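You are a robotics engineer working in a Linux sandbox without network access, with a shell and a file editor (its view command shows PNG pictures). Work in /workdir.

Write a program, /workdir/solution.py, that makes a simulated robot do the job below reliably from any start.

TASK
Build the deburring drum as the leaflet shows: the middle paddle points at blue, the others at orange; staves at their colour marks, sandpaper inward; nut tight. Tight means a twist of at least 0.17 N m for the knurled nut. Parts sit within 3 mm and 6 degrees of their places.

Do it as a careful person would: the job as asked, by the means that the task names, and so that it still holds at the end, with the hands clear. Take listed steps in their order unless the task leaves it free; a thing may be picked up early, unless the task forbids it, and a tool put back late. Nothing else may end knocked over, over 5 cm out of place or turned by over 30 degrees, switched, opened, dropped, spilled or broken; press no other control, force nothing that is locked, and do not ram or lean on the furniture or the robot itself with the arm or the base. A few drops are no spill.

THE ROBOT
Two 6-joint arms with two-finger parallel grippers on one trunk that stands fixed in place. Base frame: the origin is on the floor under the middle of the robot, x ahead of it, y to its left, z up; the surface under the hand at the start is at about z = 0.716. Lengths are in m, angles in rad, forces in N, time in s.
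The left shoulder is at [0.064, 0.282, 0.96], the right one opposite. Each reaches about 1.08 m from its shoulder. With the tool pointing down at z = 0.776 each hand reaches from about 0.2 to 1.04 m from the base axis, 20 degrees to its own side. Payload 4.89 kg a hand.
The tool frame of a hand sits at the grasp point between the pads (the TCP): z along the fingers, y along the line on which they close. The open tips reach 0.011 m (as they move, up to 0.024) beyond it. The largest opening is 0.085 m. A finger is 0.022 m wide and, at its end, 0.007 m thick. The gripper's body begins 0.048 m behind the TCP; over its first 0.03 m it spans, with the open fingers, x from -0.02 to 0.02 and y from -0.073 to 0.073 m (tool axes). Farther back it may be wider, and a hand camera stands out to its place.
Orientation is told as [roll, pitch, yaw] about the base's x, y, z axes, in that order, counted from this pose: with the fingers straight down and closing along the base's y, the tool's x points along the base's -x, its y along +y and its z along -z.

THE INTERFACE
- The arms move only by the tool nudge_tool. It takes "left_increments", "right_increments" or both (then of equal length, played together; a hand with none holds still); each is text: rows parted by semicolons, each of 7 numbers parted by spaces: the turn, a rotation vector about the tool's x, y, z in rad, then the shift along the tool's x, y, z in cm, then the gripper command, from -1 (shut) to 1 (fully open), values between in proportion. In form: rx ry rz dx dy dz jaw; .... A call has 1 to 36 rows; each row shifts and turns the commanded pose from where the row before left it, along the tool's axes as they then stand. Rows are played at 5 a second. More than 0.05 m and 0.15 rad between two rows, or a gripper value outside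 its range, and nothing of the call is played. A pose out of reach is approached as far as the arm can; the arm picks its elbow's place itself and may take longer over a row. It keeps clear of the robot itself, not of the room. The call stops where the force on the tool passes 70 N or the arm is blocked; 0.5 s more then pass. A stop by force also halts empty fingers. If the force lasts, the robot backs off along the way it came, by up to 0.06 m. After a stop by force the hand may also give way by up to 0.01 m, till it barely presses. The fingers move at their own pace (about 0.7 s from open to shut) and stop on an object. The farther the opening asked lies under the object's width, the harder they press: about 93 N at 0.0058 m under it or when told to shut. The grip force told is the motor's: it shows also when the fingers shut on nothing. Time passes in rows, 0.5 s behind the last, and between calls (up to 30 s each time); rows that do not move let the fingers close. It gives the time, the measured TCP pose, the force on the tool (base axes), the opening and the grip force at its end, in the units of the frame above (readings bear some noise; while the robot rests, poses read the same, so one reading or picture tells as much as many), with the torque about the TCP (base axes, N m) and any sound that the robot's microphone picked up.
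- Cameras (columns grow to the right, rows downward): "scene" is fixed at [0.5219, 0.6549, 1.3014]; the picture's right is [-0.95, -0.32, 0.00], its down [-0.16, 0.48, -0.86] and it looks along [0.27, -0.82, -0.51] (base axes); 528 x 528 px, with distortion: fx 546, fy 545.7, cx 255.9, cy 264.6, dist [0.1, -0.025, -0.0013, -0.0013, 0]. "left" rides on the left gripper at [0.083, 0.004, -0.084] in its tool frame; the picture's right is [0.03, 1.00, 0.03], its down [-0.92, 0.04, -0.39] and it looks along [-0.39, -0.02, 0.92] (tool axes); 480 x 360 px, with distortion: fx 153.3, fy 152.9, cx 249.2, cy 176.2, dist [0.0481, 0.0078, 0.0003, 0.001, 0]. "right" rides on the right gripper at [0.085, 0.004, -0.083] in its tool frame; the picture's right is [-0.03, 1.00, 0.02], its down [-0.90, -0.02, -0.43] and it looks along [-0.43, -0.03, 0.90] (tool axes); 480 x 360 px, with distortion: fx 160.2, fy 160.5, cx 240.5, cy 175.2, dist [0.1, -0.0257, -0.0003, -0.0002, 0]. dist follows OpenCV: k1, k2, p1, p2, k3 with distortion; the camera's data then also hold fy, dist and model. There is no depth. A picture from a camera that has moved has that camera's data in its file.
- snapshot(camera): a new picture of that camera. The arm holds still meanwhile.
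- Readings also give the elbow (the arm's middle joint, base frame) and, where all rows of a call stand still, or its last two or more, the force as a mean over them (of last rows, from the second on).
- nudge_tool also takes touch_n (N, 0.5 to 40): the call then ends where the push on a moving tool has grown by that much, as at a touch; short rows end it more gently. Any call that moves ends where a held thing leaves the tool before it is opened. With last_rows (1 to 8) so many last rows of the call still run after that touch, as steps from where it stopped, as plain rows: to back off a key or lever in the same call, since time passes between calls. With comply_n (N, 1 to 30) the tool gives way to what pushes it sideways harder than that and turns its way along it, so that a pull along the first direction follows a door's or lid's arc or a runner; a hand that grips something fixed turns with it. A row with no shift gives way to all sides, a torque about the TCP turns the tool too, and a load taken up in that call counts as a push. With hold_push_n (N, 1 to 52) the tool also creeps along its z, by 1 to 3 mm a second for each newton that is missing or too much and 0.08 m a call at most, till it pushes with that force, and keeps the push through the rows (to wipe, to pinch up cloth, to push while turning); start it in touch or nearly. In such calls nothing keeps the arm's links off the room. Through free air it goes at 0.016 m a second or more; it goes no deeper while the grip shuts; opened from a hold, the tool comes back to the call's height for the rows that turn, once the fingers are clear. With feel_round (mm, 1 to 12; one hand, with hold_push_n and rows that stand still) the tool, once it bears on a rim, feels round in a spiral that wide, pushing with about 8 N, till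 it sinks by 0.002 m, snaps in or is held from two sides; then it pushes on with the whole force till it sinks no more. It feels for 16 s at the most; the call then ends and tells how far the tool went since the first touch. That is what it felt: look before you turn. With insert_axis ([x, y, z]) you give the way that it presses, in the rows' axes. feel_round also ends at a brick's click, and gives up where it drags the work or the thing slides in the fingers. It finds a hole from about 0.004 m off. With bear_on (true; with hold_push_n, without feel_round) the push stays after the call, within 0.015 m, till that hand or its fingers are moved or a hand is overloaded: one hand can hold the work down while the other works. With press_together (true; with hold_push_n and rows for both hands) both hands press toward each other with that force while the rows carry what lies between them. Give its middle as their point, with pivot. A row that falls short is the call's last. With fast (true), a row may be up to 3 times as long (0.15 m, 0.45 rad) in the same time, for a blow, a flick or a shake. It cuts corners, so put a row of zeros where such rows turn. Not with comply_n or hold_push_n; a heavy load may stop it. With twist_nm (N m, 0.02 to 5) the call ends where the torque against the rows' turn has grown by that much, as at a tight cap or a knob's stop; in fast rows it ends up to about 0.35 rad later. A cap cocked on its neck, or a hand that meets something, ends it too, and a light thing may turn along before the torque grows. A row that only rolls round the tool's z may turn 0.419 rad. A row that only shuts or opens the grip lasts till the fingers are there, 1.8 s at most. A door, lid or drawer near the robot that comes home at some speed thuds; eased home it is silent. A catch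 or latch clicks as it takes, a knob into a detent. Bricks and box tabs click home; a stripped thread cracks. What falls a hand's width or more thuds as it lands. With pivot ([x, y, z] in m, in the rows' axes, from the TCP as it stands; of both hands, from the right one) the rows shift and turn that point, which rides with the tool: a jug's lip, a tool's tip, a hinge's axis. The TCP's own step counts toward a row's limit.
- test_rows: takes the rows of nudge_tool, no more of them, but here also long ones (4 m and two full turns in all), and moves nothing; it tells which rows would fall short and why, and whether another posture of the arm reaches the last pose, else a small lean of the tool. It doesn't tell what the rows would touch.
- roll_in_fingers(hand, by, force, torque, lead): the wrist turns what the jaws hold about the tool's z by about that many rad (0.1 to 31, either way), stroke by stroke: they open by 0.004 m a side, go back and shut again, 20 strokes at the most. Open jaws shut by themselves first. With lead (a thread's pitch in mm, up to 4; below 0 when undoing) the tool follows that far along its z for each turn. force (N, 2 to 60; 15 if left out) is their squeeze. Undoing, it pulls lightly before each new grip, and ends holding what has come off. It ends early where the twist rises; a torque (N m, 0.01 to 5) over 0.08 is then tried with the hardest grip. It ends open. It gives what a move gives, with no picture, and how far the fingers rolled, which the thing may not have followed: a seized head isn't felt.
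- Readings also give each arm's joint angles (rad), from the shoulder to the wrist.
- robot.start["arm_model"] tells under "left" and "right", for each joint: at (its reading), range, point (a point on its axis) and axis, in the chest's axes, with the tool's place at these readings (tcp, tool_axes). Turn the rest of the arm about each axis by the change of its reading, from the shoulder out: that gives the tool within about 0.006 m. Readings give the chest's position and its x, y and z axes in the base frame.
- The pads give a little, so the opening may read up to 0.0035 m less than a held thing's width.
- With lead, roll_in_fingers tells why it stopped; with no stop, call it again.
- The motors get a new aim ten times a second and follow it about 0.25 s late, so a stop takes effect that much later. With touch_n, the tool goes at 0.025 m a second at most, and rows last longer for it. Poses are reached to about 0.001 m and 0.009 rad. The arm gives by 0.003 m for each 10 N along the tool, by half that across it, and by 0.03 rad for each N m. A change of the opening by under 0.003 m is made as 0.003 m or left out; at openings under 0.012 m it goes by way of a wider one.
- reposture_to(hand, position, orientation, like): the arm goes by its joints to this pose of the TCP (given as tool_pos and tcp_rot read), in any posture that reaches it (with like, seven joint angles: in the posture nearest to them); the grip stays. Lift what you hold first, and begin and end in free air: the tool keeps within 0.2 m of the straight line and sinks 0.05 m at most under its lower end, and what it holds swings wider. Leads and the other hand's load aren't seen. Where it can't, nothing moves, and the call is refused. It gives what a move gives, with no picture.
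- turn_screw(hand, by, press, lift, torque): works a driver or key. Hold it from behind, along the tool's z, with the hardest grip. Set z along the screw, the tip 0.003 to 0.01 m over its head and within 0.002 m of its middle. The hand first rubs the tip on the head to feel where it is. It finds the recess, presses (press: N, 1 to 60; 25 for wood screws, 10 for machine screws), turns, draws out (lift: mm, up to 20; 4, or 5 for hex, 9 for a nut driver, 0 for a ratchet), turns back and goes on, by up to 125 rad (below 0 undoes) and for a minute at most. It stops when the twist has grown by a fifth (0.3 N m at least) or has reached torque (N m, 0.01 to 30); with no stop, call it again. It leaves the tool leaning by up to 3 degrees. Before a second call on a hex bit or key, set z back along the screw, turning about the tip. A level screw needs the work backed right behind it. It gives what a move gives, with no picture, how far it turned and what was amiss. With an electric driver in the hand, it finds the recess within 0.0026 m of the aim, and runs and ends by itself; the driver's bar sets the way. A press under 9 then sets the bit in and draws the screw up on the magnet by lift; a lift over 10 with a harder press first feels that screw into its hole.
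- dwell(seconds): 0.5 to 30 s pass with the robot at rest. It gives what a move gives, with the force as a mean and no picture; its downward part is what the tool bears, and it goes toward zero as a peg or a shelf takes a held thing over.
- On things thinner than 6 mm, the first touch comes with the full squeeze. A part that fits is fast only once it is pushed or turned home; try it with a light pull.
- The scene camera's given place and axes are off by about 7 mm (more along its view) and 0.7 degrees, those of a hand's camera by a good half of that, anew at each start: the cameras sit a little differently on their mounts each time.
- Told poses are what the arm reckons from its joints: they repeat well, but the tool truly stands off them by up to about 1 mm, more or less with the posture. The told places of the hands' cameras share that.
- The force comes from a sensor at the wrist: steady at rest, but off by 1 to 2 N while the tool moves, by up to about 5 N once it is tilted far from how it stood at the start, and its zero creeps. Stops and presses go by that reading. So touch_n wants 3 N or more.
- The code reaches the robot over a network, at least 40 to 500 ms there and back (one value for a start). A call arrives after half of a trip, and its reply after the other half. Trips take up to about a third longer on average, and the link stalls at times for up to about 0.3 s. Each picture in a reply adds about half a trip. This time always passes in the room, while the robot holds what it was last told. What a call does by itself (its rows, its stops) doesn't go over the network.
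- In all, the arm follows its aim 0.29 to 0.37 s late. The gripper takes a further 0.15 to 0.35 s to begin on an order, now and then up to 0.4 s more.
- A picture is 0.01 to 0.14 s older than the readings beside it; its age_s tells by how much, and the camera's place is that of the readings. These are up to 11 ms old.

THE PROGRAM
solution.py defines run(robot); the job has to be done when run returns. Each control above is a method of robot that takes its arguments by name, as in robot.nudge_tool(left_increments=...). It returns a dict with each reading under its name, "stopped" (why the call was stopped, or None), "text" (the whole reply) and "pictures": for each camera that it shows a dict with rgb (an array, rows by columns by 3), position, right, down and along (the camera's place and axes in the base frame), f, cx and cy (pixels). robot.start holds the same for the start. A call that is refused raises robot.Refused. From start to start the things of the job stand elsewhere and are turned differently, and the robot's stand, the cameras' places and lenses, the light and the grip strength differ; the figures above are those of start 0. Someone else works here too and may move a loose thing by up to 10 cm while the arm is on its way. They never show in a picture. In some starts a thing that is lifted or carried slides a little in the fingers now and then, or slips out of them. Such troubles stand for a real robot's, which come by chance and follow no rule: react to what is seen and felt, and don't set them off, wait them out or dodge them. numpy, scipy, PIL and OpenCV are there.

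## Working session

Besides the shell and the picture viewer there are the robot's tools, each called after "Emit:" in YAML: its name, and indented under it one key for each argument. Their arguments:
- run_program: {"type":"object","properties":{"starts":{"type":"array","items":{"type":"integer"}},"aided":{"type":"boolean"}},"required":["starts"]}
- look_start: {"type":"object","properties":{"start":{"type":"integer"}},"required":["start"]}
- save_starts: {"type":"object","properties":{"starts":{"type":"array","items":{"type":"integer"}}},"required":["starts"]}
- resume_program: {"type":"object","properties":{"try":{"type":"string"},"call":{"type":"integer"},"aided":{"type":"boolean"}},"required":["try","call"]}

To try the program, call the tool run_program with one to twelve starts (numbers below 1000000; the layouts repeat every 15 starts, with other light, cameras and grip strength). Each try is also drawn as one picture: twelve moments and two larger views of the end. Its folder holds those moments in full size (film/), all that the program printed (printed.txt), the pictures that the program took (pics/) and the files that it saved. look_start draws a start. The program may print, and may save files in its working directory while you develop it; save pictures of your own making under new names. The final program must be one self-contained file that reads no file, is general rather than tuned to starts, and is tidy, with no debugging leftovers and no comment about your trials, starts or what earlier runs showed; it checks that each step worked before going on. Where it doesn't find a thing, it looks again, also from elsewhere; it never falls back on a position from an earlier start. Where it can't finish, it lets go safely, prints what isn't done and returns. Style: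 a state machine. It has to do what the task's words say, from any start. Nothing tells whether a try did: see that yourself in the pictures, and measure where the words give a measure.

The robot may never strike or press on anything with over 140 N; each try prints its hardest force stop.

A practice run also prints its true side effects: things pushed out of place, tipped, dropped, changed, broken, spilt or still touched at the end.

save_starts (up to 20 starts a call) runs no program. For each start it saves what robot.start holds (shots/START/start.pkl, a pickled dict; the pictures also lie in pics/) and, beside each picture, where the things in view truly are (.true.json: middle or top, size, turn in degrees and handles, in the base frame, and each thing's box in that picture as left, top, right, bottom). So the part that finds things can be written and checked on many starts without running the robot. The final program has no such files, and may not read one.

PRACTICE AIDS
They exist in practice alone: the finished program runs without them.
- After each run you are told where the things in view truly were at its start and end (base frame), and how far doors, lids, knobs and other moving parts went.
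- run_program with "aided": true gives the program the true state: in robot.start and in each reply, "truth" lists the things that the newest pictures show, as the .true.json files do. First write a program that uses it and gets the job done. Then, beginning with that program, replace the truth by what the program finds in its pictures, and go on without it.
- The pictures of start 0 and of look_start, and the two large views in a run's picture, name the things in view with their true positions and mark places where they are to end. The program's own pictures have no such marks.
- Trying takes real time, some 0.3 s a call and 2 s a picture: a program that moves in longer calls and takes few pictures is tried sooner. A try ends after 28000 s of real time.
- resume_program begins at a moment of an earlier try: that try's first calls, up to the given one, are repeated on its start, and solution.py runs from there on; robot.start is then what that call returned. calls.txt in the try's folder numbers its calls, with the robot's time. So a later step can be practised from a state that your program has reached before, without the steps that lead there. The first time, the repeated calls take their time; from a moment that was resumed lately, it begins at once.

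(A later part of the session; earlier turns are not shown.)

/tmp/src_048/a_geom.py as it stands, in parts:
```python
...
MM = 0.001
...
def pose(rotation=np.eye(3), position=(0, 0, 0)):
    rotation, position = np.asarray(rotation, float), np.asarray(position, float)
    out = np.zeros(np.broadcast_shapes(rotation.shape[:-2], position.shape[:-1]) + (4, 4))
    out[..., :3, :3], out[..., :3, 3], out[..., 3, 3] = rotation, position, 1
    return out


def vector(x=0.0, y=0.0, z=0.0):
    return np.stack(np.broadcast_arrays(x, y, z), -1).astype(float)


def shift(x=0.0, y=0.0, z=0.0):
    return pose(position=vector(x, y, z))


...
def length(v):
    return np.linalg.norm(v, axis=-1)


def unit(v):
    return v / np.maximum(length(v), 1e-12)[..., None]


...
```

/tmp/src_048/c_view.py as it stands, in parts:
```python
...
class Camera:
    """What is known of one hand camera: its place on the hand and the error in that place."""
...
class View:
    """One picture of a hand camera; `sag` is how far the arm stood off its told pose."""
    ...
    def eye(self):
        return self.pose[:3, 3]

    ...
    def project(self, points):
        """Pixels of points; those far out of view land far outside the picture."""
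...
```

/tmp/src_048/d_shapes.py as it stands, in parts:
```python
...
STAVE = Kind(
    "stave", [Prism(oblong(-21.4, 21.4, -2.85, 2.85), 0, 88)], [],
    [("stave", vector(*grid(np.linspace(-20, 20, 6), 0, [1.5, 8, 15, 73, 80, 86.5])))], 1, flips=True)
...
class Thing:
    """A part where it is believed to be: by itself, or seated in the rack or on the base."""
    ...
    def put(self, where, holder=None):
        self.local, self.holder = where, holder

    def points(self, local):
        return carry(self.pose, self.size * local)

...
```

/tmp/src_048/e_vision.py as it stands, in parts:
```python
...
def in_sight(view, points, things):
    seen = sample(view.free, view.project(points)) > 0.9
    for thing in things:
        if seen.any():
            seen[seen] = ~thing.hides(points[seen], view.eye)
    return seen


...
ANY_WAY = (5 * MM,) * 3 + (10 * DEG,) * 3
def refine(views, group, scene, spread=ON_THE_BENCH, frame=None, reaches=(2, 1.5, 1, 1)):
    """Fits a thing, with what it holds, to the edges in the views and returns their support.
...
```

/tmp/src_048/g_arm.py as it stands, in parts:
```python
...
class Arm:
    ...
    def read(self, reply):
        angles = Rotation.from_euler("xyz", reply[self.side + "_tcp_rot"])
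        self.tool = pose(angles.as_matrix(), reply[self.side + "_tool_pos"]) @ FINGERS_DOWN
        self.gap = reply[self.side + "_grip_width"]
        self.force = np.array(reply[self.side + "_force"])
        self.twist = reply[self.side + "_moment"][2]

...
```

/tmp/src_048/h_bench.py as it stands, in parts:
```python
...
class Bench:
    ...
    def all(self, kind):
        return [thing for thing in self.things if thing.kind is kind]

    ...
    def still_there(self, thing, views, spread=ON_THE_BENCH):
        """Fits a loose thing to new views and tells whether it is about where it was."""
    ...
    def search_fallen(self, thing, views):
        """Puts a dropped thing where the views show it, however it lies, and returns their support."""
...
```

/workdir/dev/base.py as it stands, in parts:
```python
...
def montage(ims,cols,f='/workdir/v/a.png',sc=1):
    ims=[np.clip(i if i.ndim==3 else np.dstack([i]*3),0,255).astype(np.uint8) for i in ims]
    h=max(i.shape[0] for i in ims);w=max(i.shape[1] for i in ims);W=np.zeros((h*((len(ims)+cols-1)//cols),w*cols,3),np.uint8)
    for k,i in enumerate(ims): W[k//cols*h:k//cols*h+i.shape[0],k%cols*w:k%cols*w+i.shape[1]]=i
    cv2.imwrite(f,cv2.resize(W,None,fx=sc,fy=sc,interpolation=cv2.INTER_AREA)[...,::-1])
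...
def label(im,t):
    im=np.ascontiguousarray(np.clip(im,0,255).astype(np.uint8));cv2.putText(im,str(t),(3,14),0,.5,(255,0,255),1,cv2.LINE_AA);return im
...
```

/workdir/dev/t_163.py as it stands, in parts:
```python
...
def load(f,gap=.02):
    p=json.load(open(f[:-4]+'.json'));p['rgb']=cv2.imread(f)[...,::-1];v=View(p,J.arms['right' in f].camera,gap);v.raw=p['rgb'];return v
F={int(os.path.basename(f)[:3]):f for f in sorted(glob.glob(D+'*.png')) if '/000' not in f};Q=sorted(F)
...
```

View /tmp/m.png

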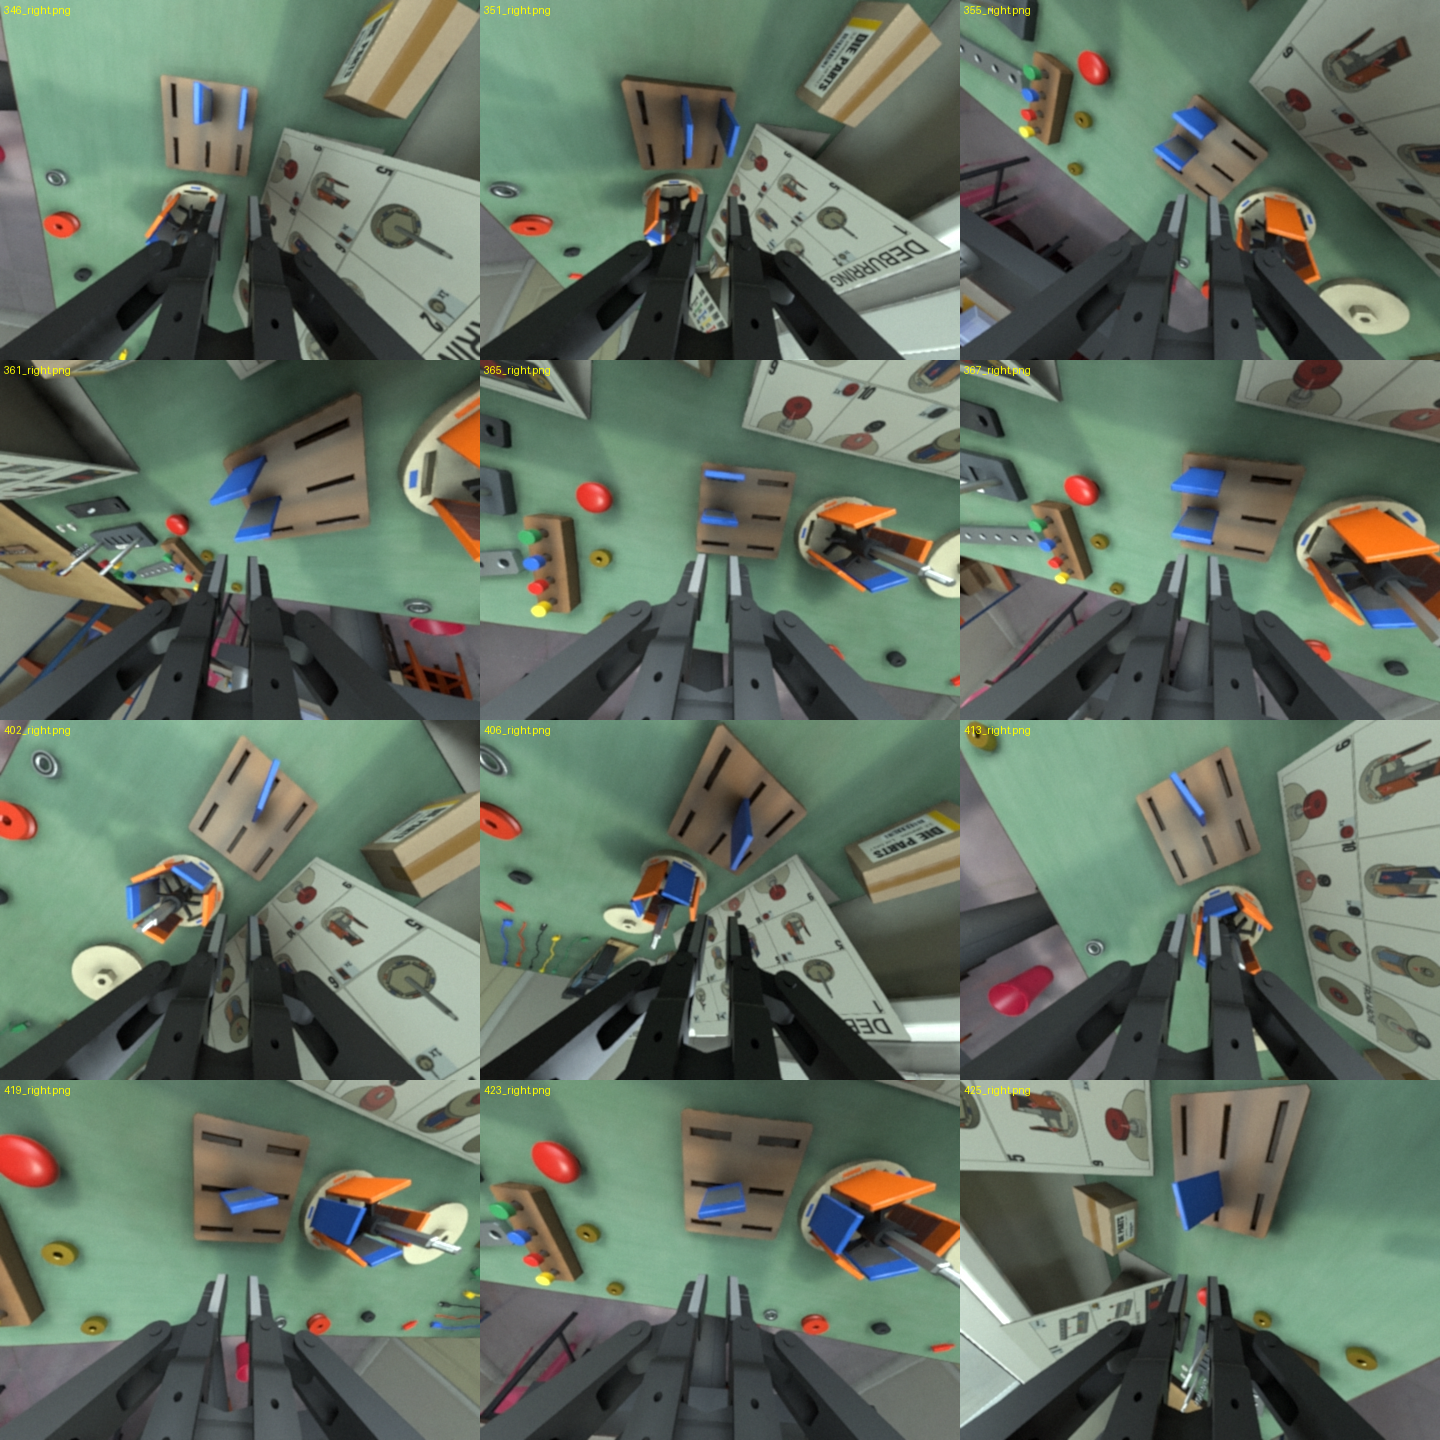

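```bash
cd /workdir && export OMP_NUM_THREADS=1 OPENBLAS_NUM_THREADS=1 && cat > dev/t_163b.py <<'E'
exec(open('/workdir/dev/t_163.py').read())
def face(v,t,sg):
    x,z=np.meshgrid(np.linspace(-30,30,150),np.linspace(98,-10,270))
    P=t.points(MM*vector(x.ravel(),3*sg,z.ravel()));u=v.project(P).reshape(270,150,2).astype(np.float32)
    return cv2.remap(v.raw,u[...,0],u[...,1],cv2.INTER_CUBIC)
ims=[]
staves=B.all(STAVE)
for step in J.steps[:4]:
    for seat in step:
        t=[t for t in B.all(seat.kind) if t.holder is not J.base and t.colour==seat.colour][0];t.put(seat.local,J.base);seat.part=t
t=J.steps[3][1].part;print(t.position)
V={n:load(F[n]) for n in F if 200<n<470}
for n,v in V.items():
    w=v.eye-t.middle;c=unit(w)@t.pose[:3,1]
    if abs(c)>.2 and length(w)<.3 and in_sight(v,t.points(MM*vector(0,3*np.sign(c),np.array([60,70,80]))),[]).all():
        B.still_there(J.base,[v]);ims.append(label(255*(face(v,t,np.sign(c))/255.)**.8,f'{n} {"in" if c>0 else "out"}'))
print(len(ims))
d=Thing(STAVE,shift(.62,0,.74),B.size,'orange');W=[load(F[n]) for n in (159,161,163,165)]
print(B.search_fallen(d,W),d.middle)
for n in (168,170):
    v=load(F[n]);refine([v],[d],[],ANY_WAY);c=unit(v.eye-d.middle)@d.pose[:3,1];ims.append(label(face(v,d,np.sign(c)),f'{n} dropped'))
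montage(ims,9,'/tmp/m.png')
E
python dev/t_163b.py
```

```text
[ 0.754 -0.179  0.729]
11
0.9322033898305084 [0.566 0.041 0.745]
```

View /tmp/m.png

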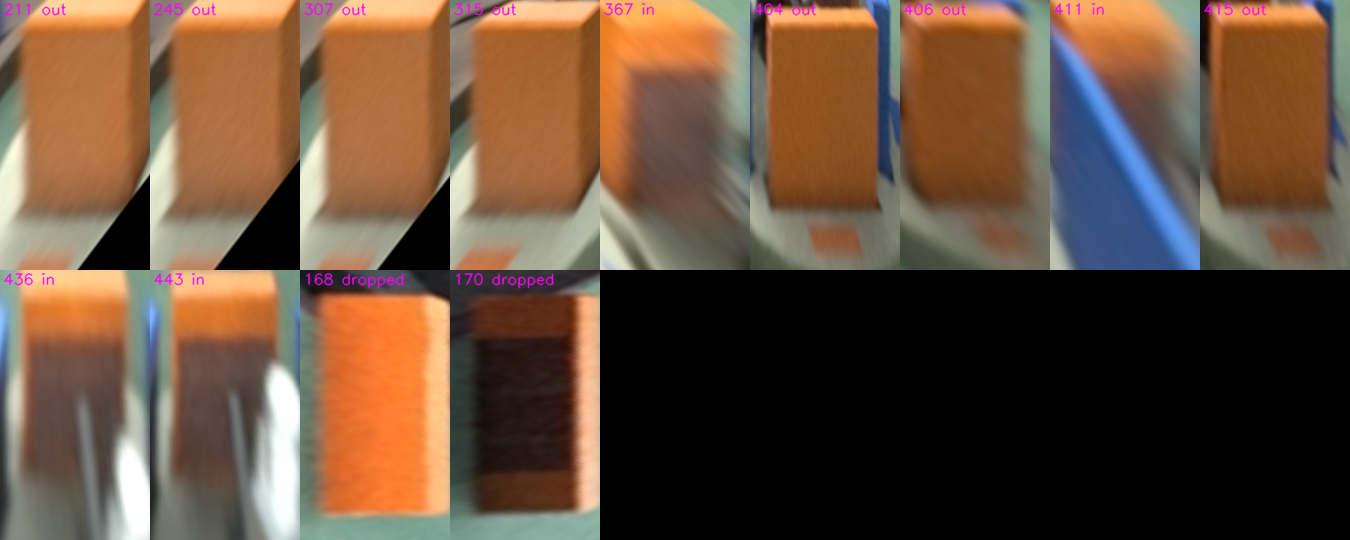

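```bash
cd /workdir && cmp solution.py /tmp/solution_048.py && echo same
```

```text
same
```

Emit:
run_program:
  starts: [166,167,168,170,171,172,173,174,175,176]

```text
start 166: the program ran to its end; ended at 882 s after 318 calls; force stops 0; side effects: none; picture: runs/050_start166/film.png
truly, at the start (base frame, m): drum base middle [0.871, -0.034, 0.791], turned -125.0 degrees; sanding stave middle [0.843, 0.194, 0.764], turned 113.0 degrees; sanding stave middle [0.937, 0.234, 0.764], turned 113.0 degrees; sanding stave middle [0.919, 0.145, 0.764], turned -67.0 degrees; sanding stave middle [0.89, 0.214, 0.764], turned -67.0 degrees; sanding stave middle [0.872, 0.125, 0.764], turned 113.0 degrees; sanding stave middle [0.966, 0.165, 0.764], turned 113.0 degrees; drum paddle middle [0.756, 0.208, 0.726], turned -178.0 degrees; drum paddle middle [0.702, -0.001, 0.726], turned -74.0 degrees; drum paddle middle [0.694, -0.13, 0.726], turned -83.0 degrees; drum end disc middle [0.851, -0.31, 0.729], turned -120.0 degrees; ball bearing middle [0.719, 0.135, 0.72], turned 53.0 degrees; drive pulley middle [0.671, -0.239, 0.723], turned 72.0 degrees; knurled nut middle [0.661, -0.319, 0.723], turned -87.0 degrees; thumb nut middle [0.67, 0.317, 0.723], turned -75.0 degrees; red plug middle [0.659, -0.385, 0.72], turned 51.0 degrees
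truly, at the end (base frame, m): drum base middle [0.805, 0.007, 0.791], turned -145.0 degrees; sanding stave middle [0.76, 0.003, 0.764], turned 94.0 degrees; sanding stave middle [0.78, 0.044, 0.764], turned 35.0 degrees; sanding stave middle [0.825, 0.047, 0.764], turned -25.0 degrees; sanding stave middle [0.85, 0.01, 0.764], turned -85.0 degrees; drum paddle middle [0.809, 0.014, 0.746], turned -26.0 degrees; drum end disc middle [0.805, 0.007, 0.813], turned 95.0 degrees; drive pulley middle [0.805, 0.006, 0.843], turned -86.0 degrees; knurled nut middle [0.805, 0.007, 0.859], turned 84.0 degrees; blue plug middle [0.607, -0.417, 0.72], turned -7.0 degrees; black plug middle [0.657, -0.454, 0.721], turned -7.0 degrees; yellow plug middle [0.69, -0.487, 0.72], turned -40.0 degrees; punch holder middle [0.748, 0.603, 0.722], turned -105.0 degrees; red plug middle [0.659, -0.385, 0.72], turned 51.0 degrees; press punch middle [0.732, 0.395, 0.744], turned -97.0 degrees
The drum is built and its nut is tight.

start 167: the program ran to its end; ended at 808 s after 295 calls; force stops 0; side effects: none; picture: runs/050_start167/film.png
truly, at the start (base frame, m): drum base middle [0.781, -0.075, 0.802], turned -97.0 degrees; sanding stave middle [0.783, 0.155, 0.772], turned 106.0 degrees; sanding stave middle [0.888, 0.184, 0.772], turned 106.0 degrees; sanding stave middle [0.857, 0.093, 0.772], turned -74.0 degrees; sanding stave middle [0.836, 0.17, 0.772], turned -74.0 degrees; sanding stave middle [0.805, 0.078, 0.772], turned -76.0 degrees; sanding stave middle [0.91, 0.107, 0.772], turned 106.0 degrees; drum paddle middle [0.677, 0.123, 0.732], turned -100.0 degrees; drum paddle middle [0.636, -0.006, 0.732], turned -143.0 degrees; drum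 paddle middle [0.677, -0.214, 0.732], turned -18.0 degrees; drum end disc middle [0.692, -0.344, 0.736], turned -80.0 degrees; ball bearing middle [0.629, -0.098, 0.726], turned -114.0 degrees; drive pulley middle [0.552, -0.29, 0.729], turned -62.0 degrees; knurled nut middle [0.783, -0.221, 0.729], turned -113.0 degrees; press punch middle [0.692, 0.39, 0.748], turned -90.0 degrees; press punch middle [0.73, 0.391, 0.748], turned -90.0 degrees
truly, at the end (base frame, m): drum base middle [0.788, -0.073, 0.802], turned -99.0 degrees; sanding stave middle [0.771, -0.028, 0.772], turned 21.0 degrees; sanding stave middle [0.74, -0.066, 0.772], turned 81.0 degrees; sanding stave middle [0.836, -0.081, 0.772], turned -99.0 degrees; sanding stave middle [0.819, -0.036, 0.772], turned -39.0 degrees; sanding stave middle [0.758, -0.11, 0.772], turned 141.0 degrees; sanding stave middle [0.805, -0.118, 0.772], turned -159.0 degrees; drum paddle middle [0.785, -0.065, 0.797], turned 21.0 degrees; drum paddle middle [0.793, -0.067, 0.775], turned -39.0 degrees; drum paddle middle [0.796, -0.074, 0.753], turned -100.0 degrees; drum end disc middle [0.788, -0.073, 0.825], turned 21.0 degrees; ball bearing middle [0.788, -0.073, 0.844], turned -123.0 degrees; drive pulley middle [0.788, -0.073, 0.858], turned 21.0 degrees; knurled nut middle [0.788, -0.073, 0.874], turned 134.0 degrees; blue plug middle [0.518, -0.475, 0.725], turned -39.0 degrees; black plug middle [0.589, -0.478, 0.726], turned 7.0 degrees
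The drum is built and its nut is tight.

start 168: the program ran to its end; ended at 862 s after 304 calls; force stops 0; side effects: none; picture: runs/050_start168/film.png
truly, at the start (base frame, m): drum base middle [0.729, -0.215, 0.798], turned -49.0 degrees; sanding stave middle [0.753, -0.035, 0.77], turned 90.0 degrees; sanding stave middle [0.754, 0.042, 0.77], turned -90.0 degrees; sanding stave middle [0.807, 0.042, 0.77], turned -89.0 degrees; sanding stave middle [0.806, -0.036, 0.77], turned -90.0 degrees; sanding stave middle [0.7, -0.035, 0.77], turned -90.0 degrees; sanding stave middle [0.7, 0.043, 0.77], turned -90.0 degrees; drum paddle middle [0.561, -0.498, 0.73], turned 30.0 degrees; drum paddle middle [0.541, -0.098, 0.73], turned 161.0 degrees; drum paddle middle [0.537, -0.236, 0.73], turned -16.0 degrees; drum end disc middle [0.726, -0.424, 0.734], turned -109.0 degrees; ball bearing middle [0.481, -0.367, 0.724], turned 145.0 degrees; drive pulley middle [0.592, 0.057, 0.728], turned -101.0 degrees; knurled nut middle [0.518, -0.297, 0.727], turned -52.0 degrees; press punch middle [0.643, 0.262, 0.746], turned -106.0 degrees; thumb nut middle [0.623, 0.164, 0.727], turned -125.0 degrees
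truly, at the end (base frame, m): drum base middle [0.736, -0.215, 0.798], turned -59.0 degrees; sanding stave middle [0.737, -0.262, 0.77], turned -178.0 degrees; sanding stave middle [0.696, -0.24, 0.77], turned 122.0 degrees; sanding stave middle [0.776, -0.191, 0.77], turned -58.0 degrees; sanding stave middle [0.734, -0.168, 0.77], turned 2.0 degrees; sanding stave middle [0.695, -0.193, 0.77], turned 62.0 degrees; sanding stave middle [0.777, -0.238, 0.77], turned -118.0 degrees; drum paddle middle [0.736, -0.223, 0.751], turned -179.0 degrees; drum paddle middle [0.743, -0.211, 0.794], turned -58.0 degrees; drum paddle middle [0.729, -0.22, 0.772], turned 121.0 degrees; drum end disc middle [0.736, -0.215, 0.821], turned -58.0 degrees; drive pulley middle [0.736, -0.215, 0.852], turned -118.0 degrees; knurled nut middle [0.736, -0.215, 0.869], turned -2.0 degrees; black plug middle [0.499, -0.61, 0.725], turned -48.0 degrees; red plug middle [0.474, -0.564, 0.724], turned -14.0 degrees; yellow plug middle [0.541, -0.644, 0.724], turned 13.0 degrees
The drum is built and its nut is tight.

start 170: the program ran to its end; ended at 1026 s after 363 calls; force stops 0; side effects: none; picture: runs/050_start170/film.png
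truly, at the start (base frame, m): drum base middle [0.932, 0.105, 0.788], turned 81.0 degrees; sanding stave middle [0.914, 0.273, 0.76], turned 113.0 degrees; sanding stave middle [0.867, 0.253, 0.76], turned 113.0 degrees; sanding stave middle [0.933, 0.363, 0.76], turned -67.0 degrees; sanding stave middle [0.885, 0.342, 0.76], turned -67.0 degrees; sanding stave middle [0.962, 0.293, 0.76], turned -67.0 degrees; sanding stave middle [0.837, 0.322, 0.76], turned -67.0 degrees; drum paddle middle [0.785, 0.149, 0.722], turned 41.0 degrees; drum paddle middle [0.735, 0.068, 0.722], turned -123.0 degrees; drum paddle middle [0.745, -0.024, 0.722], turned -167.0 degrees; drum end disc middle [0.951, -0.089, 0.725], turned -170.0 degrees; ball bearing middle [0.808, -0.169, 0.716], turned 161.0 degrees; drive pulley middle [0.76, -0.209, 0.719], turned -168.0 degrees; knurled nut middle [0.917, -0.261, 0.719], turned -179.0 degrees; thumb nut middle [0.721, 0.375, 0.719], turned -125.0 degrees; press punch middle [0.79, 0.514, 0.738], turned -112.0 degrees
truly, at the end (base frame, m): drum base middle [0.864, 0.111, 0.788], turned 90.0 degrees; sanding stave middle [0.886, 0.072, 0.76], turned -150.0 degrees; sanding stave middle [0.841, 0.071, 0.76], turned 150.0 degrees; sanding stave middle [0.818, 0.11, 0.76], turned 90.0 degrees; drum paddle middle [0.867, 0.104, 0.741], turned -150.0 degrees; drum end disc middle [0.863, 0.111, 0.809], turned -150.0 degrees; drive pulley middle [0.863, 0.111, 0.84], turned -91.0 degrees; knurled nut middle [0.864, 0.111, 0.856], turned -179.0 degrees; press punch middle [0.722, 0.543, 0.738], turned -112.0 degrees; press punch middle [0.756, 0.528, 0.738], turned -112.0 degrees; punch holder middle [0.735, 0.69, 0.717], turned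 -72.0 degrees; press punch middle [0.79, 0.514, 0.738], turned -112.0 degrees; punch rack middle [0.773, 0.521, 0.724], turned -112.0 degrees
GRASP: the fingers did not close on the paddle
The drum is built and its nut is tight.

start 171: the program ran to its end; ended at 1014 s after 373 calls; force stops 0; side effects: none; picture: runs/050_start171/film.png
truly, at the start (base frame, m): drum base middle [0.744, -0.11, 0.801], turned 22.0 degrees; sanding stave middle [0.764, 0.09, 0.771], turned -80.0 degrees; sanding stave middle [0.71, 0.08, 0.771], turned 99.0 degrees; sanding stave middle [0.819, 0.1, 0.771], turned -80.0 degrees; sanding stave middle [0.695, 0.159, 0.771], turned -80.0 degrees; sanding stave middle [0.804, 0.179, 0.771], turned -81.0 degrees; sanding stave middle [0.75, 0.169, 0.771], turned -80.0 degrees; drum paddle middle [0.599, 0.132, 0.73], turned 98.0 degrees; drum paddle middle [0.596, -0.25, 0.73], turned -88.0 degrees; drum paddle middle [0.586, -0.134, 0.73], turned -56.0 degrees; drum end disc middle [0.767, -0.306, 0.733], turned -157.0 degrees; ball bearing middle [0.569, -0.352, 0.723], turned 76.0 degrees; drive pulley middle [0.597, -0.033, 0.727], turned 119.0 degrees; knurled nut middle [0.625, -0.299, 0.726], turned -63.0 degrees; thumb nut middle [0.663, 0.278, 0.726], turned -62.0 degrees; press punch middle [0.649, 0.365, 0.745], turned -82.0 degrees
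truly, at the end (base frame, m): drum base middle [0.746, -0.109, 0.801], turned 22.0 degrees; sanding stave middle [0.697, -0.103, 0.771], turned 82.0 degrees; drum end disc middle [0.746, -0.109, 0.824], turned -158.0 degrees; drive pulley middle [0.746, -0.11, 0.857], turned 82.0 degrees; knurled nut middle [0.746, -0.109, 0.874], turned 99.0 degrees; punch holder middle [0.539, 0.533, 0.725], turned -92.0 degrees; blue plug middle [0.569, -0.499, 0.723], turned -11.0 degrees; red plug middle [0.609, -0.459, 0.723], turned 1.0 degrees; press punch middle [0.539, 0.351, 0.745], turned -82.0 degrees; press bed middle [0.7, 0.522, 0.783], turned -73.0 degrees; press punch middle [0.575, 0.355, 0.745], turned -82.0 degrees; press punch middle [0.612, 0.36, 0.745], turned -82.0 degrees; yellow plug middle [0.69, -0.483, 0.723], turned 1.0 degrees; punch rack middle [0.594, 0.358, 0.731], turned -82.0 degrees; press punch middle [0.649, 0.365, 0.745], turned -82.0 degrees; black plug middle [0.661, -0.408, 0.724], turned -35.0 degrees
CARRY: stopped in row 11 (right hand): the held thing left the tool
The drum is built and its nut is tight.

start 172: the program ran to its end; ended at 1101 s after 392 calls; force stops 0; side effects: none; picture: runs/050_start172/film.png
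truly, at the start (base frame, m): drum base middle [0.788, -0.113, 0.794], turned 113.0 degrees; sanding stave middle [0.749, 0.127, 0.765], turned -105.0 degrees; sanding stave middle [0.768, 0.205, 0.765], turned -104.0 degrees; sanding stave middle [0.695, 0.14, 0.765], turned -104.0 degrees; sanding stave middle [0.715, 0.219, 0.765], turned 76.0 degrees; sanding stave middle [0.822, 0.192, 0.765], turned 76.0 degrees; sanding stave middle [0.802, 0.113, 0.765], turned 76.0 degrees; drum paddle middle [0.59, -0.315, 0.724], turned 113.0 degrees; drum paddle middle [0.641, -0.031, 0.724], turned -49.0 degrees; drum paddle middle [0.608, -0.194, 0.724], turned 54.0 degrees; drum end disc middle [0.788, -0.296, 0.727], turned -7.0 degrees; ball bearing middle [0.595, -0.135, 0.717], turned 106.0 degrees; drive pulley middle [0.619, 0.152, 0.721], turned -90.0 degrees; knurled nut middle [0.673, -0.15, 0.721], turned -12.0 degrees; thumb nut middle [0.666, 0.275, 0.721], turned -131.0 degrees; press punch middle [0.708, 0.381, 0.739], turned -103.0 degrees
truly, at the end (base frame, m): drum base middle [0.819, -0.092, 0.794], turned 97.0 degrees; sanding stave middle [0.848, -0.131, 0.765], turned -143.0 degrees; sanding stave middle [0.8, -0.137, 0.765], turned 158.0 degrees; sanding stave middle [0.771, -0.098, 0.765], turned 97.0 degrees; sanding stave middle [0.79, -0.053, 0.765], turned 37.0 degrees; sanding stave middle [0.838, -0.047, 0.765], turned -23.0 degrees; sanding stave middle [0.867, -0.086, 0.765], turned -83.0 degrees; drum paddle middle [0.822, -0.084, 0.745], turned -23.0 degrees; drum paddle middle [0.816, -0.1, 0.767], turned 157.0 degrees; drum paddle middle [0.811, -0.093, 0.789], turned 99.0 degrees; drum end disc middle [0.819, -0.092, 0.818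], turned 36.0 degrees; ball bearing middle [0.819, -0.092, 0.837], turned 158.0 degrees; knurled nut middle [0.819, -0.092, 0.867], turned -93.0 degrees; blue plug middle [0.536, -0.47, 0.717], turned -9.0 degrees; punch holder middle [0.678, 0.531, 0.718], turned -108.0 degrees; yellow plug middle [0.684, -0.525, 0.717], turned 15.0 degrees
FIND: not found: rack, pulley, paddle, paddle
GRASP: stopped in row 8 (right hand): the held thing left the tool
The drum is built and its nut is tight.

start 173: the program ran to its end; ended at 843 s after 333 calls; force stops 0; side effects: none; picture: runs/050_start173/film.png
truly, at the start (base frame, m): drum base middle [0.873, 0.065, 0.806], turned -47.0 degrees; sanding stave middle [0.913, 0.323, 0.778], turned -77.0 degrees; sanding stave middle [0.863, 0.312, 0.778], turned -77.0 degrees; sanding stave middle [0.829, 0.226, 0.778], turned -77.0 degrees; sanding stave middle [0.88, 0.238, 0.778], turned 103.0 degrees; sanding stave middle [0.931, 0.249, 0.778], turned -77.0 degrees; sanding stave middle [0.812, 0.3, 0.778], turned -77.0 degrees; drum paddle middle [0.718, 0.162, 0.74], turned -10.0 degrees; drum paddle middle [0.793, -0.087, 0.74], turned 37.0 degrees; drum paddle middle [0.761, -0.003, 0.74], turned 166.0 degrees; drum end disc middle [0.975, -0.121, 0.743], turned 177.0 degrees; ball bearing middle [1.012, 0.022, 0.734], turned 125.0 degrees; drive pulley middle [0.719, 0.07, 0.737], turned 61.0 degrees; knurled nut middle [0.792, -0.194, 0.737], turned 103.0 degrees; thumb nut middle [0.725, 0.416, 0.737], turned -103.0 degrees; press punch middle [0.73, 0.509, 0.756], turned -100.0 degrees
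truly, at the end (base frame, m): drum base middle [0.833, 0.066, 0.806], turned -57.0 degrees; sanding stave middle [0.874, 0.046, 0.778], turned -117.0 degrees; sanding stave middle [0.835, 0.021, 0.778], turned -177.0 degrees; sanding stave middle [0.795, 0.041, 0.778], turned 123.0 degrees; sanding stave middle [0.792, 0.087, 0.778], turned 63.0 degrees; drum end disc middle [0.833, 0.066, 0.828], turned -177.0 degrees; drive pulley middle [0.833, 0.066, 0.859], turned 64.0 degrees; knurled nut middle [0.833, 0.066, 0.875], turned 115.0 degrees; press punch middle [0.73, 0.509, 0.756], turned -100.0 degrees; punch holder middle [0.745, 0.652, 0.735], turned -77.0 degrees; press punch middle [0.767, 0.503, 0.756], turned -100.0 degrees; thumb nut middle [0.725, 0.416, 0.737], turned -103.0 degrees; blue plug middle [0.708, -0.38, 0.734], turned 55.0 degrees; punch rack middle [0.785, 0.499, 0.742], turned -100.0 degrees; press punch middle [0.804, 0.496, 0.756], turned -100.0 degrees
The drum is built and its nut is tight.

start 174: the program ran to its end; ended at 878 s after 326 calls; force stops 0; side effects: none; picture: runs/050_start174/film.png
truly, at the start (base frame, m): drum base middle [0.816, -0.273, 0.788], turned -33.0 degrees; sanding stave middle [0.882, 0.015, 0.762], turned 64.0 degrees; sanding stave middle [0.838, 0.036, 0.762], turned 64.0 degrees; sanding stave middle [0.806, -0.028, 0.762], turned 64.0 degrees; sanding stave middle [0.85, -0.05, 0.762], turned 64.0 degrees; sanding stave middle [0.926, -0.007, 0.762], turned 64.0 degrees; sanding stave middle [0.894, -0.071, 0.762], turned 64.0 degrees; drum paddle middle [0.766, 0.067, 0.726], turned 51.0 degrees; drum paddle middle [0.681, -0.155, 0.726], turned -31.0 degrees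; drum paddle middle [0.678, -0.343, 0.726], turned -139.0 degrees; drum end disc middle [0.727, -0.478, 0.729], turned -94.0 degrees; ball bearing middle [0.571, -0.407, 0.72], turned -6.0 degrees; drive pulley middle [0.601, -0.236, 0.723], turned -37.0 degrees; knurled nut middle [0.594, -0.364, 0.723], turned -126.0 degrees; thumb nut middle [0.664, 0.184, 0.723], turned -156.0 degrees; red plug middle [0.512, -0.521, 0.72], turned -59.0 degrees
truly, at the end (base frame, m): drum base middle [0.788, -0.293, 0.788], turned -34.0 degrees; sanding stave middle [0.807, -0.332, 0.762], turned -154.0 degrees; sanding stave middle [0.769, -0.254, 0.762], turned 26.0 degrees; sanding stave middle [0.745, -0.291, 0.762], turned 86.0 degrees; sanding stave middle [0.764, -0.329, 0.762], turned 146.0 degrees; drum paddle middle [0.792, -0.287, 0.784], turned -34.0 degrees; drum paddle middle [0.791, -0.3, 0.745], turned -155.0 degrees; drum paddle middle [0.784, -0.299, 0.764], turned 146.0 degrees; drum end disc middle [0.788, -0.294, 0.809], turned -34.0 degrees; ball bearing middle [0.788, -0.294, 0.827], turned -25.0 degrees; knurled nut middle [0.788, -0.293, 0.853], turned -105.0 degrees; blue plug middle [0.487, -0.591, 0.72], turned -8.0 degrees; yellow plug middle [0.553, -0.608, 0.72], turned 23.0 degrees; red plug middle [0.512, -0.521, 0.72], turned -59.0 degrees; black plug middle [0.585, -0.549, 0.721], turned -11.0 degrees; green plug middle [0.648, -0.669, 0.72], turned -8.0 degrees
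The drum is built and its nut is tight.

start 175: the program ran to its end; ended at 1276 s after 454 calls; force stops 0; side effects: none; picture: runs/050_start175/film.png
truly, at the start (base frame, m): drum base middle [0.905, 0.038, 0.8], turned -89.0 degrees; sanding stave middle [0.743, 0.331, 0.773], turned 87.0 degrees; sanding stave middle [0.74, 0.26, 0.773], turned 87.0 degrees; sanding stave middle [0.792, 0.329, 0.773], turned 87.0 degrees; sanding stave middle [0.838, 0.256, 0.773], turned -93.0 degrees; sanding stave middle [0.789, 0.258, 0.773], turned 89.0 degrees; sanding stave middle [0.841, 0.327, 0.773], turned 87.0 degrees; drum paddle middle [0.705, 0.013, 0.737], turned -76.0 degrees; drum paddle middle [0.812, 0.067, 0.737], turned -77.0 degrees; drum paddle middle [0.822, -0.097, 0.737], turned 135.0 degrees; drum end disc middle [0.95, -0.111, 0.74], turned -77.0 degrees; ball bearing middle [0.735, -0.122, 0.731], turned 76.0 degrees; drive pulley middle [0.802, 0.144, 0.735], turned -79.0 degrees; knurled nut middle [0.776, -0.147, 0.734], turned 130.0 degrees; thumb nut middle [0.654, 0.438, 0.734], turned -124.0 degrees; stave rack middle [0.79, 0.293, 0.737], turned -93.0 degrees
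truly, at the end (base frame, m): drum base middle [0.851, 0.052, 0.8], turned -97.0 degrees; sanding stave middle [0.825, 0.017, 0.773], turned 143.0 degrees; sanding stave middle [0.808, 0.057, 0.773], turned 83.0 degrees; sanding stave middle [0.868, 0.012, 0.773], turned -157.0 degrees; drum end disc middle [0.851, 0.052, 0.82], turned -98.0 degrees; drive pulley middle [0.851, 0.052, 0.849], turned -35.0 degrees; knurled nut middle [0.851, 0.052, 0.865], turned -63.0 degrees; press punch middle [0.628, 0.53, 0.754], turned -79.0 degrees; press punch middle [0.665, 0.537, 0.754], turned -79.0 degrees; press punch middle [0.702, 0.544, 0.754], turned -79.0 degrees; punch rack middle [0.684, 0.541, 0.74], turned -79.0 degrees; punch holder middle [0.658, 0.692, 0.734], turned -73.0 degrees; thumb nut middle [0.654, 0.438, 0.734], turned -124.0 degrees; press punch middle [0.739, 0.552, 0.754], turned -79.0 degrees; press bed middle [0.748, 0.759, 0.784], turned -70.0 degrees; thumb nut middle [0.758, 0.455, 0.734], turned -93.0 degrees
GRASP: stopped in row 8 (left hand): the held thing left the tool
GRASP: stopped in row 8 (left hand): the held thing left the tool
GRASP: the fingers did not close on the end disc
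CARRY: stopped in row 9 (left hand): the held thing left the tool
The drum is built and its nut is tight.

start 176: the program ran to its end; ended at 948 s after 319 calls; force stops 0; side effects: none; picture: runs/050_start176/film.png
truly, at the start (base frame, m): drum base middle [0.82, 0.026, 0.801], turned -77.0 degrees; sanding stave middle [0.921, 0.215, 0.773], turned -126.0 degrees; sanding stave middle [0.839, 0.275, 0.773], turned 52.0 degrees; sanding stave middle [0.882, 0.335, 0.773], turned -126.0 degrees; sanding stave middle [0.965, 0.275, 0.773], turned -126.0 degrees; sanding stave middle [0.88, 0.245, 0.773], turned -126.0 degrees; sanding stave middle [0.924, 0.305, 0.773], turned 54.0 degrees; drum paddle middle [0.759, 0.282, 0.736], turned 39.0 degrees; drum paddle middle [0.707, 0.187, 0.736], turned 7.0 degrees; drum paddle middle [0.773, -0.114, 0.736], turned -109.0 degrees; drum end disc middle [0.88, -0.212, 0.739], turned -84.0 degrees; ball bearing middle [0.9, -0.079, 0.73], turned 61.0 degrees; drive pulley middle [0.65, -0.256, 0.733], turned 99.0 degrees; knurled nut middle [0.662, -0.077, 0.733], turned 8.0 degrees; thumb nut middle [0.686, 0.4, 0.733], turned -91.0 degrees; press punch middle [0.746, 0.446, 0.752], turned -75.0 degrees
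truly, at the end (base frame, m): drum base middle [0.822, 0.023, 0.8], turned -74.0 degrees; sanding stave middle [0.779, 0.011, 0.773], turned 106.0 degrees; sanding stave middle [0.789, 0.054, 0.773], turned 46.0 degrees; sanding stave middle [0.833, 0.067, 0.773], turned -14.0 degrees; drum end disc middle [0.822, 0.023, 0.822], turned -14.0 degrees; drive pulley middle [0.822, 0.023, 0.852], turned -15.0 degrees; knurled nut middle [0.822, 0.023, 0.868], turned -128.0 degrees; press punch middle [0.746, 0.446, 0.752], turned -75.0 degrees; thumb nut middle [0.686, 0.4, 0.733], turned -91.0 degrees; blue plug middle [0.651, -0.373, 0.73], turned 26.0 degrees; press punch middle [0.782, 0.456, 0.752], turned -75.0 degrees
GRASP: the fingers did not close on the paddle
The drum is built and its nut is tight.
```

```bash
cd /workdir && export OMP_NUM_THREADS=1 OPENBLAS_NUM_THREADS=1 && cat > dev/verify2.py <<'E'
exec(open('/workdir/dev/base.py').read())
A=[];Z=[]
for d in sorted(glob.glob(f'/workdir/runs/{sys.argv[1]}_start*')):
    V=[];s=d.split('start')[-1]
    for f in sorted(glob.glob(d+'/pics/*.png')):
        if 'scene' in f: continue
        p=json.load(open(f[:-4]+'.json'));p['rgb']=cv2.imread(f)[...,::-1];v=View(p,Camera(p,np.eye(4)),.03);v.raw=p['rgb'];v.n=f.split('/')[-1][:3];V.append(v)
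    def crop(v,c,r):
        c=np.array(c);u=v.project(c);h=r*v.focal[0]/length(v.eye-c);M=np.array([[150/h,0,150-u[0]*150/h],[0,150/h,150-u[1]*150/h]])
        return cv2.warpAffine(v.raw,M,(300,300),flags=cv2.INTER_CUBIC)
    l=V[-1];c=l.eye+.084*unit(l.pose[:3,2]*(1,1,0))-(0,0,.084+.055+.023+.144-.05)
    def blue(v):
        if length(v.eye-c)>.3 or (c-v.eye)@v.pose[:3,2]<.08 or length(v.project(c)-v.middle)>110: return 0
        i=crop(v,c,.06).astype(float);return ((i[...,2]>1.5*i[...,0]+10)&(i[...,2]>1.25*i[...,1])).mean()*(i.min(2)<170)[100:200,100:200].mean()
    v=[v for v in V if blue(v)>.03][-1];A.append(label(255*(crop(v,c,.085)/255.)**.75,f'{s} {v.n}'));Z.append(label(crop(V[-1],c+(0,0,.06),.08),s))
montage(A+Z,5,f'/tmp/verify{sys.argv[1]}.png')
E
python dev/verify2.py 048; python dev/verify2.py 050
```

```text
(no output)
```

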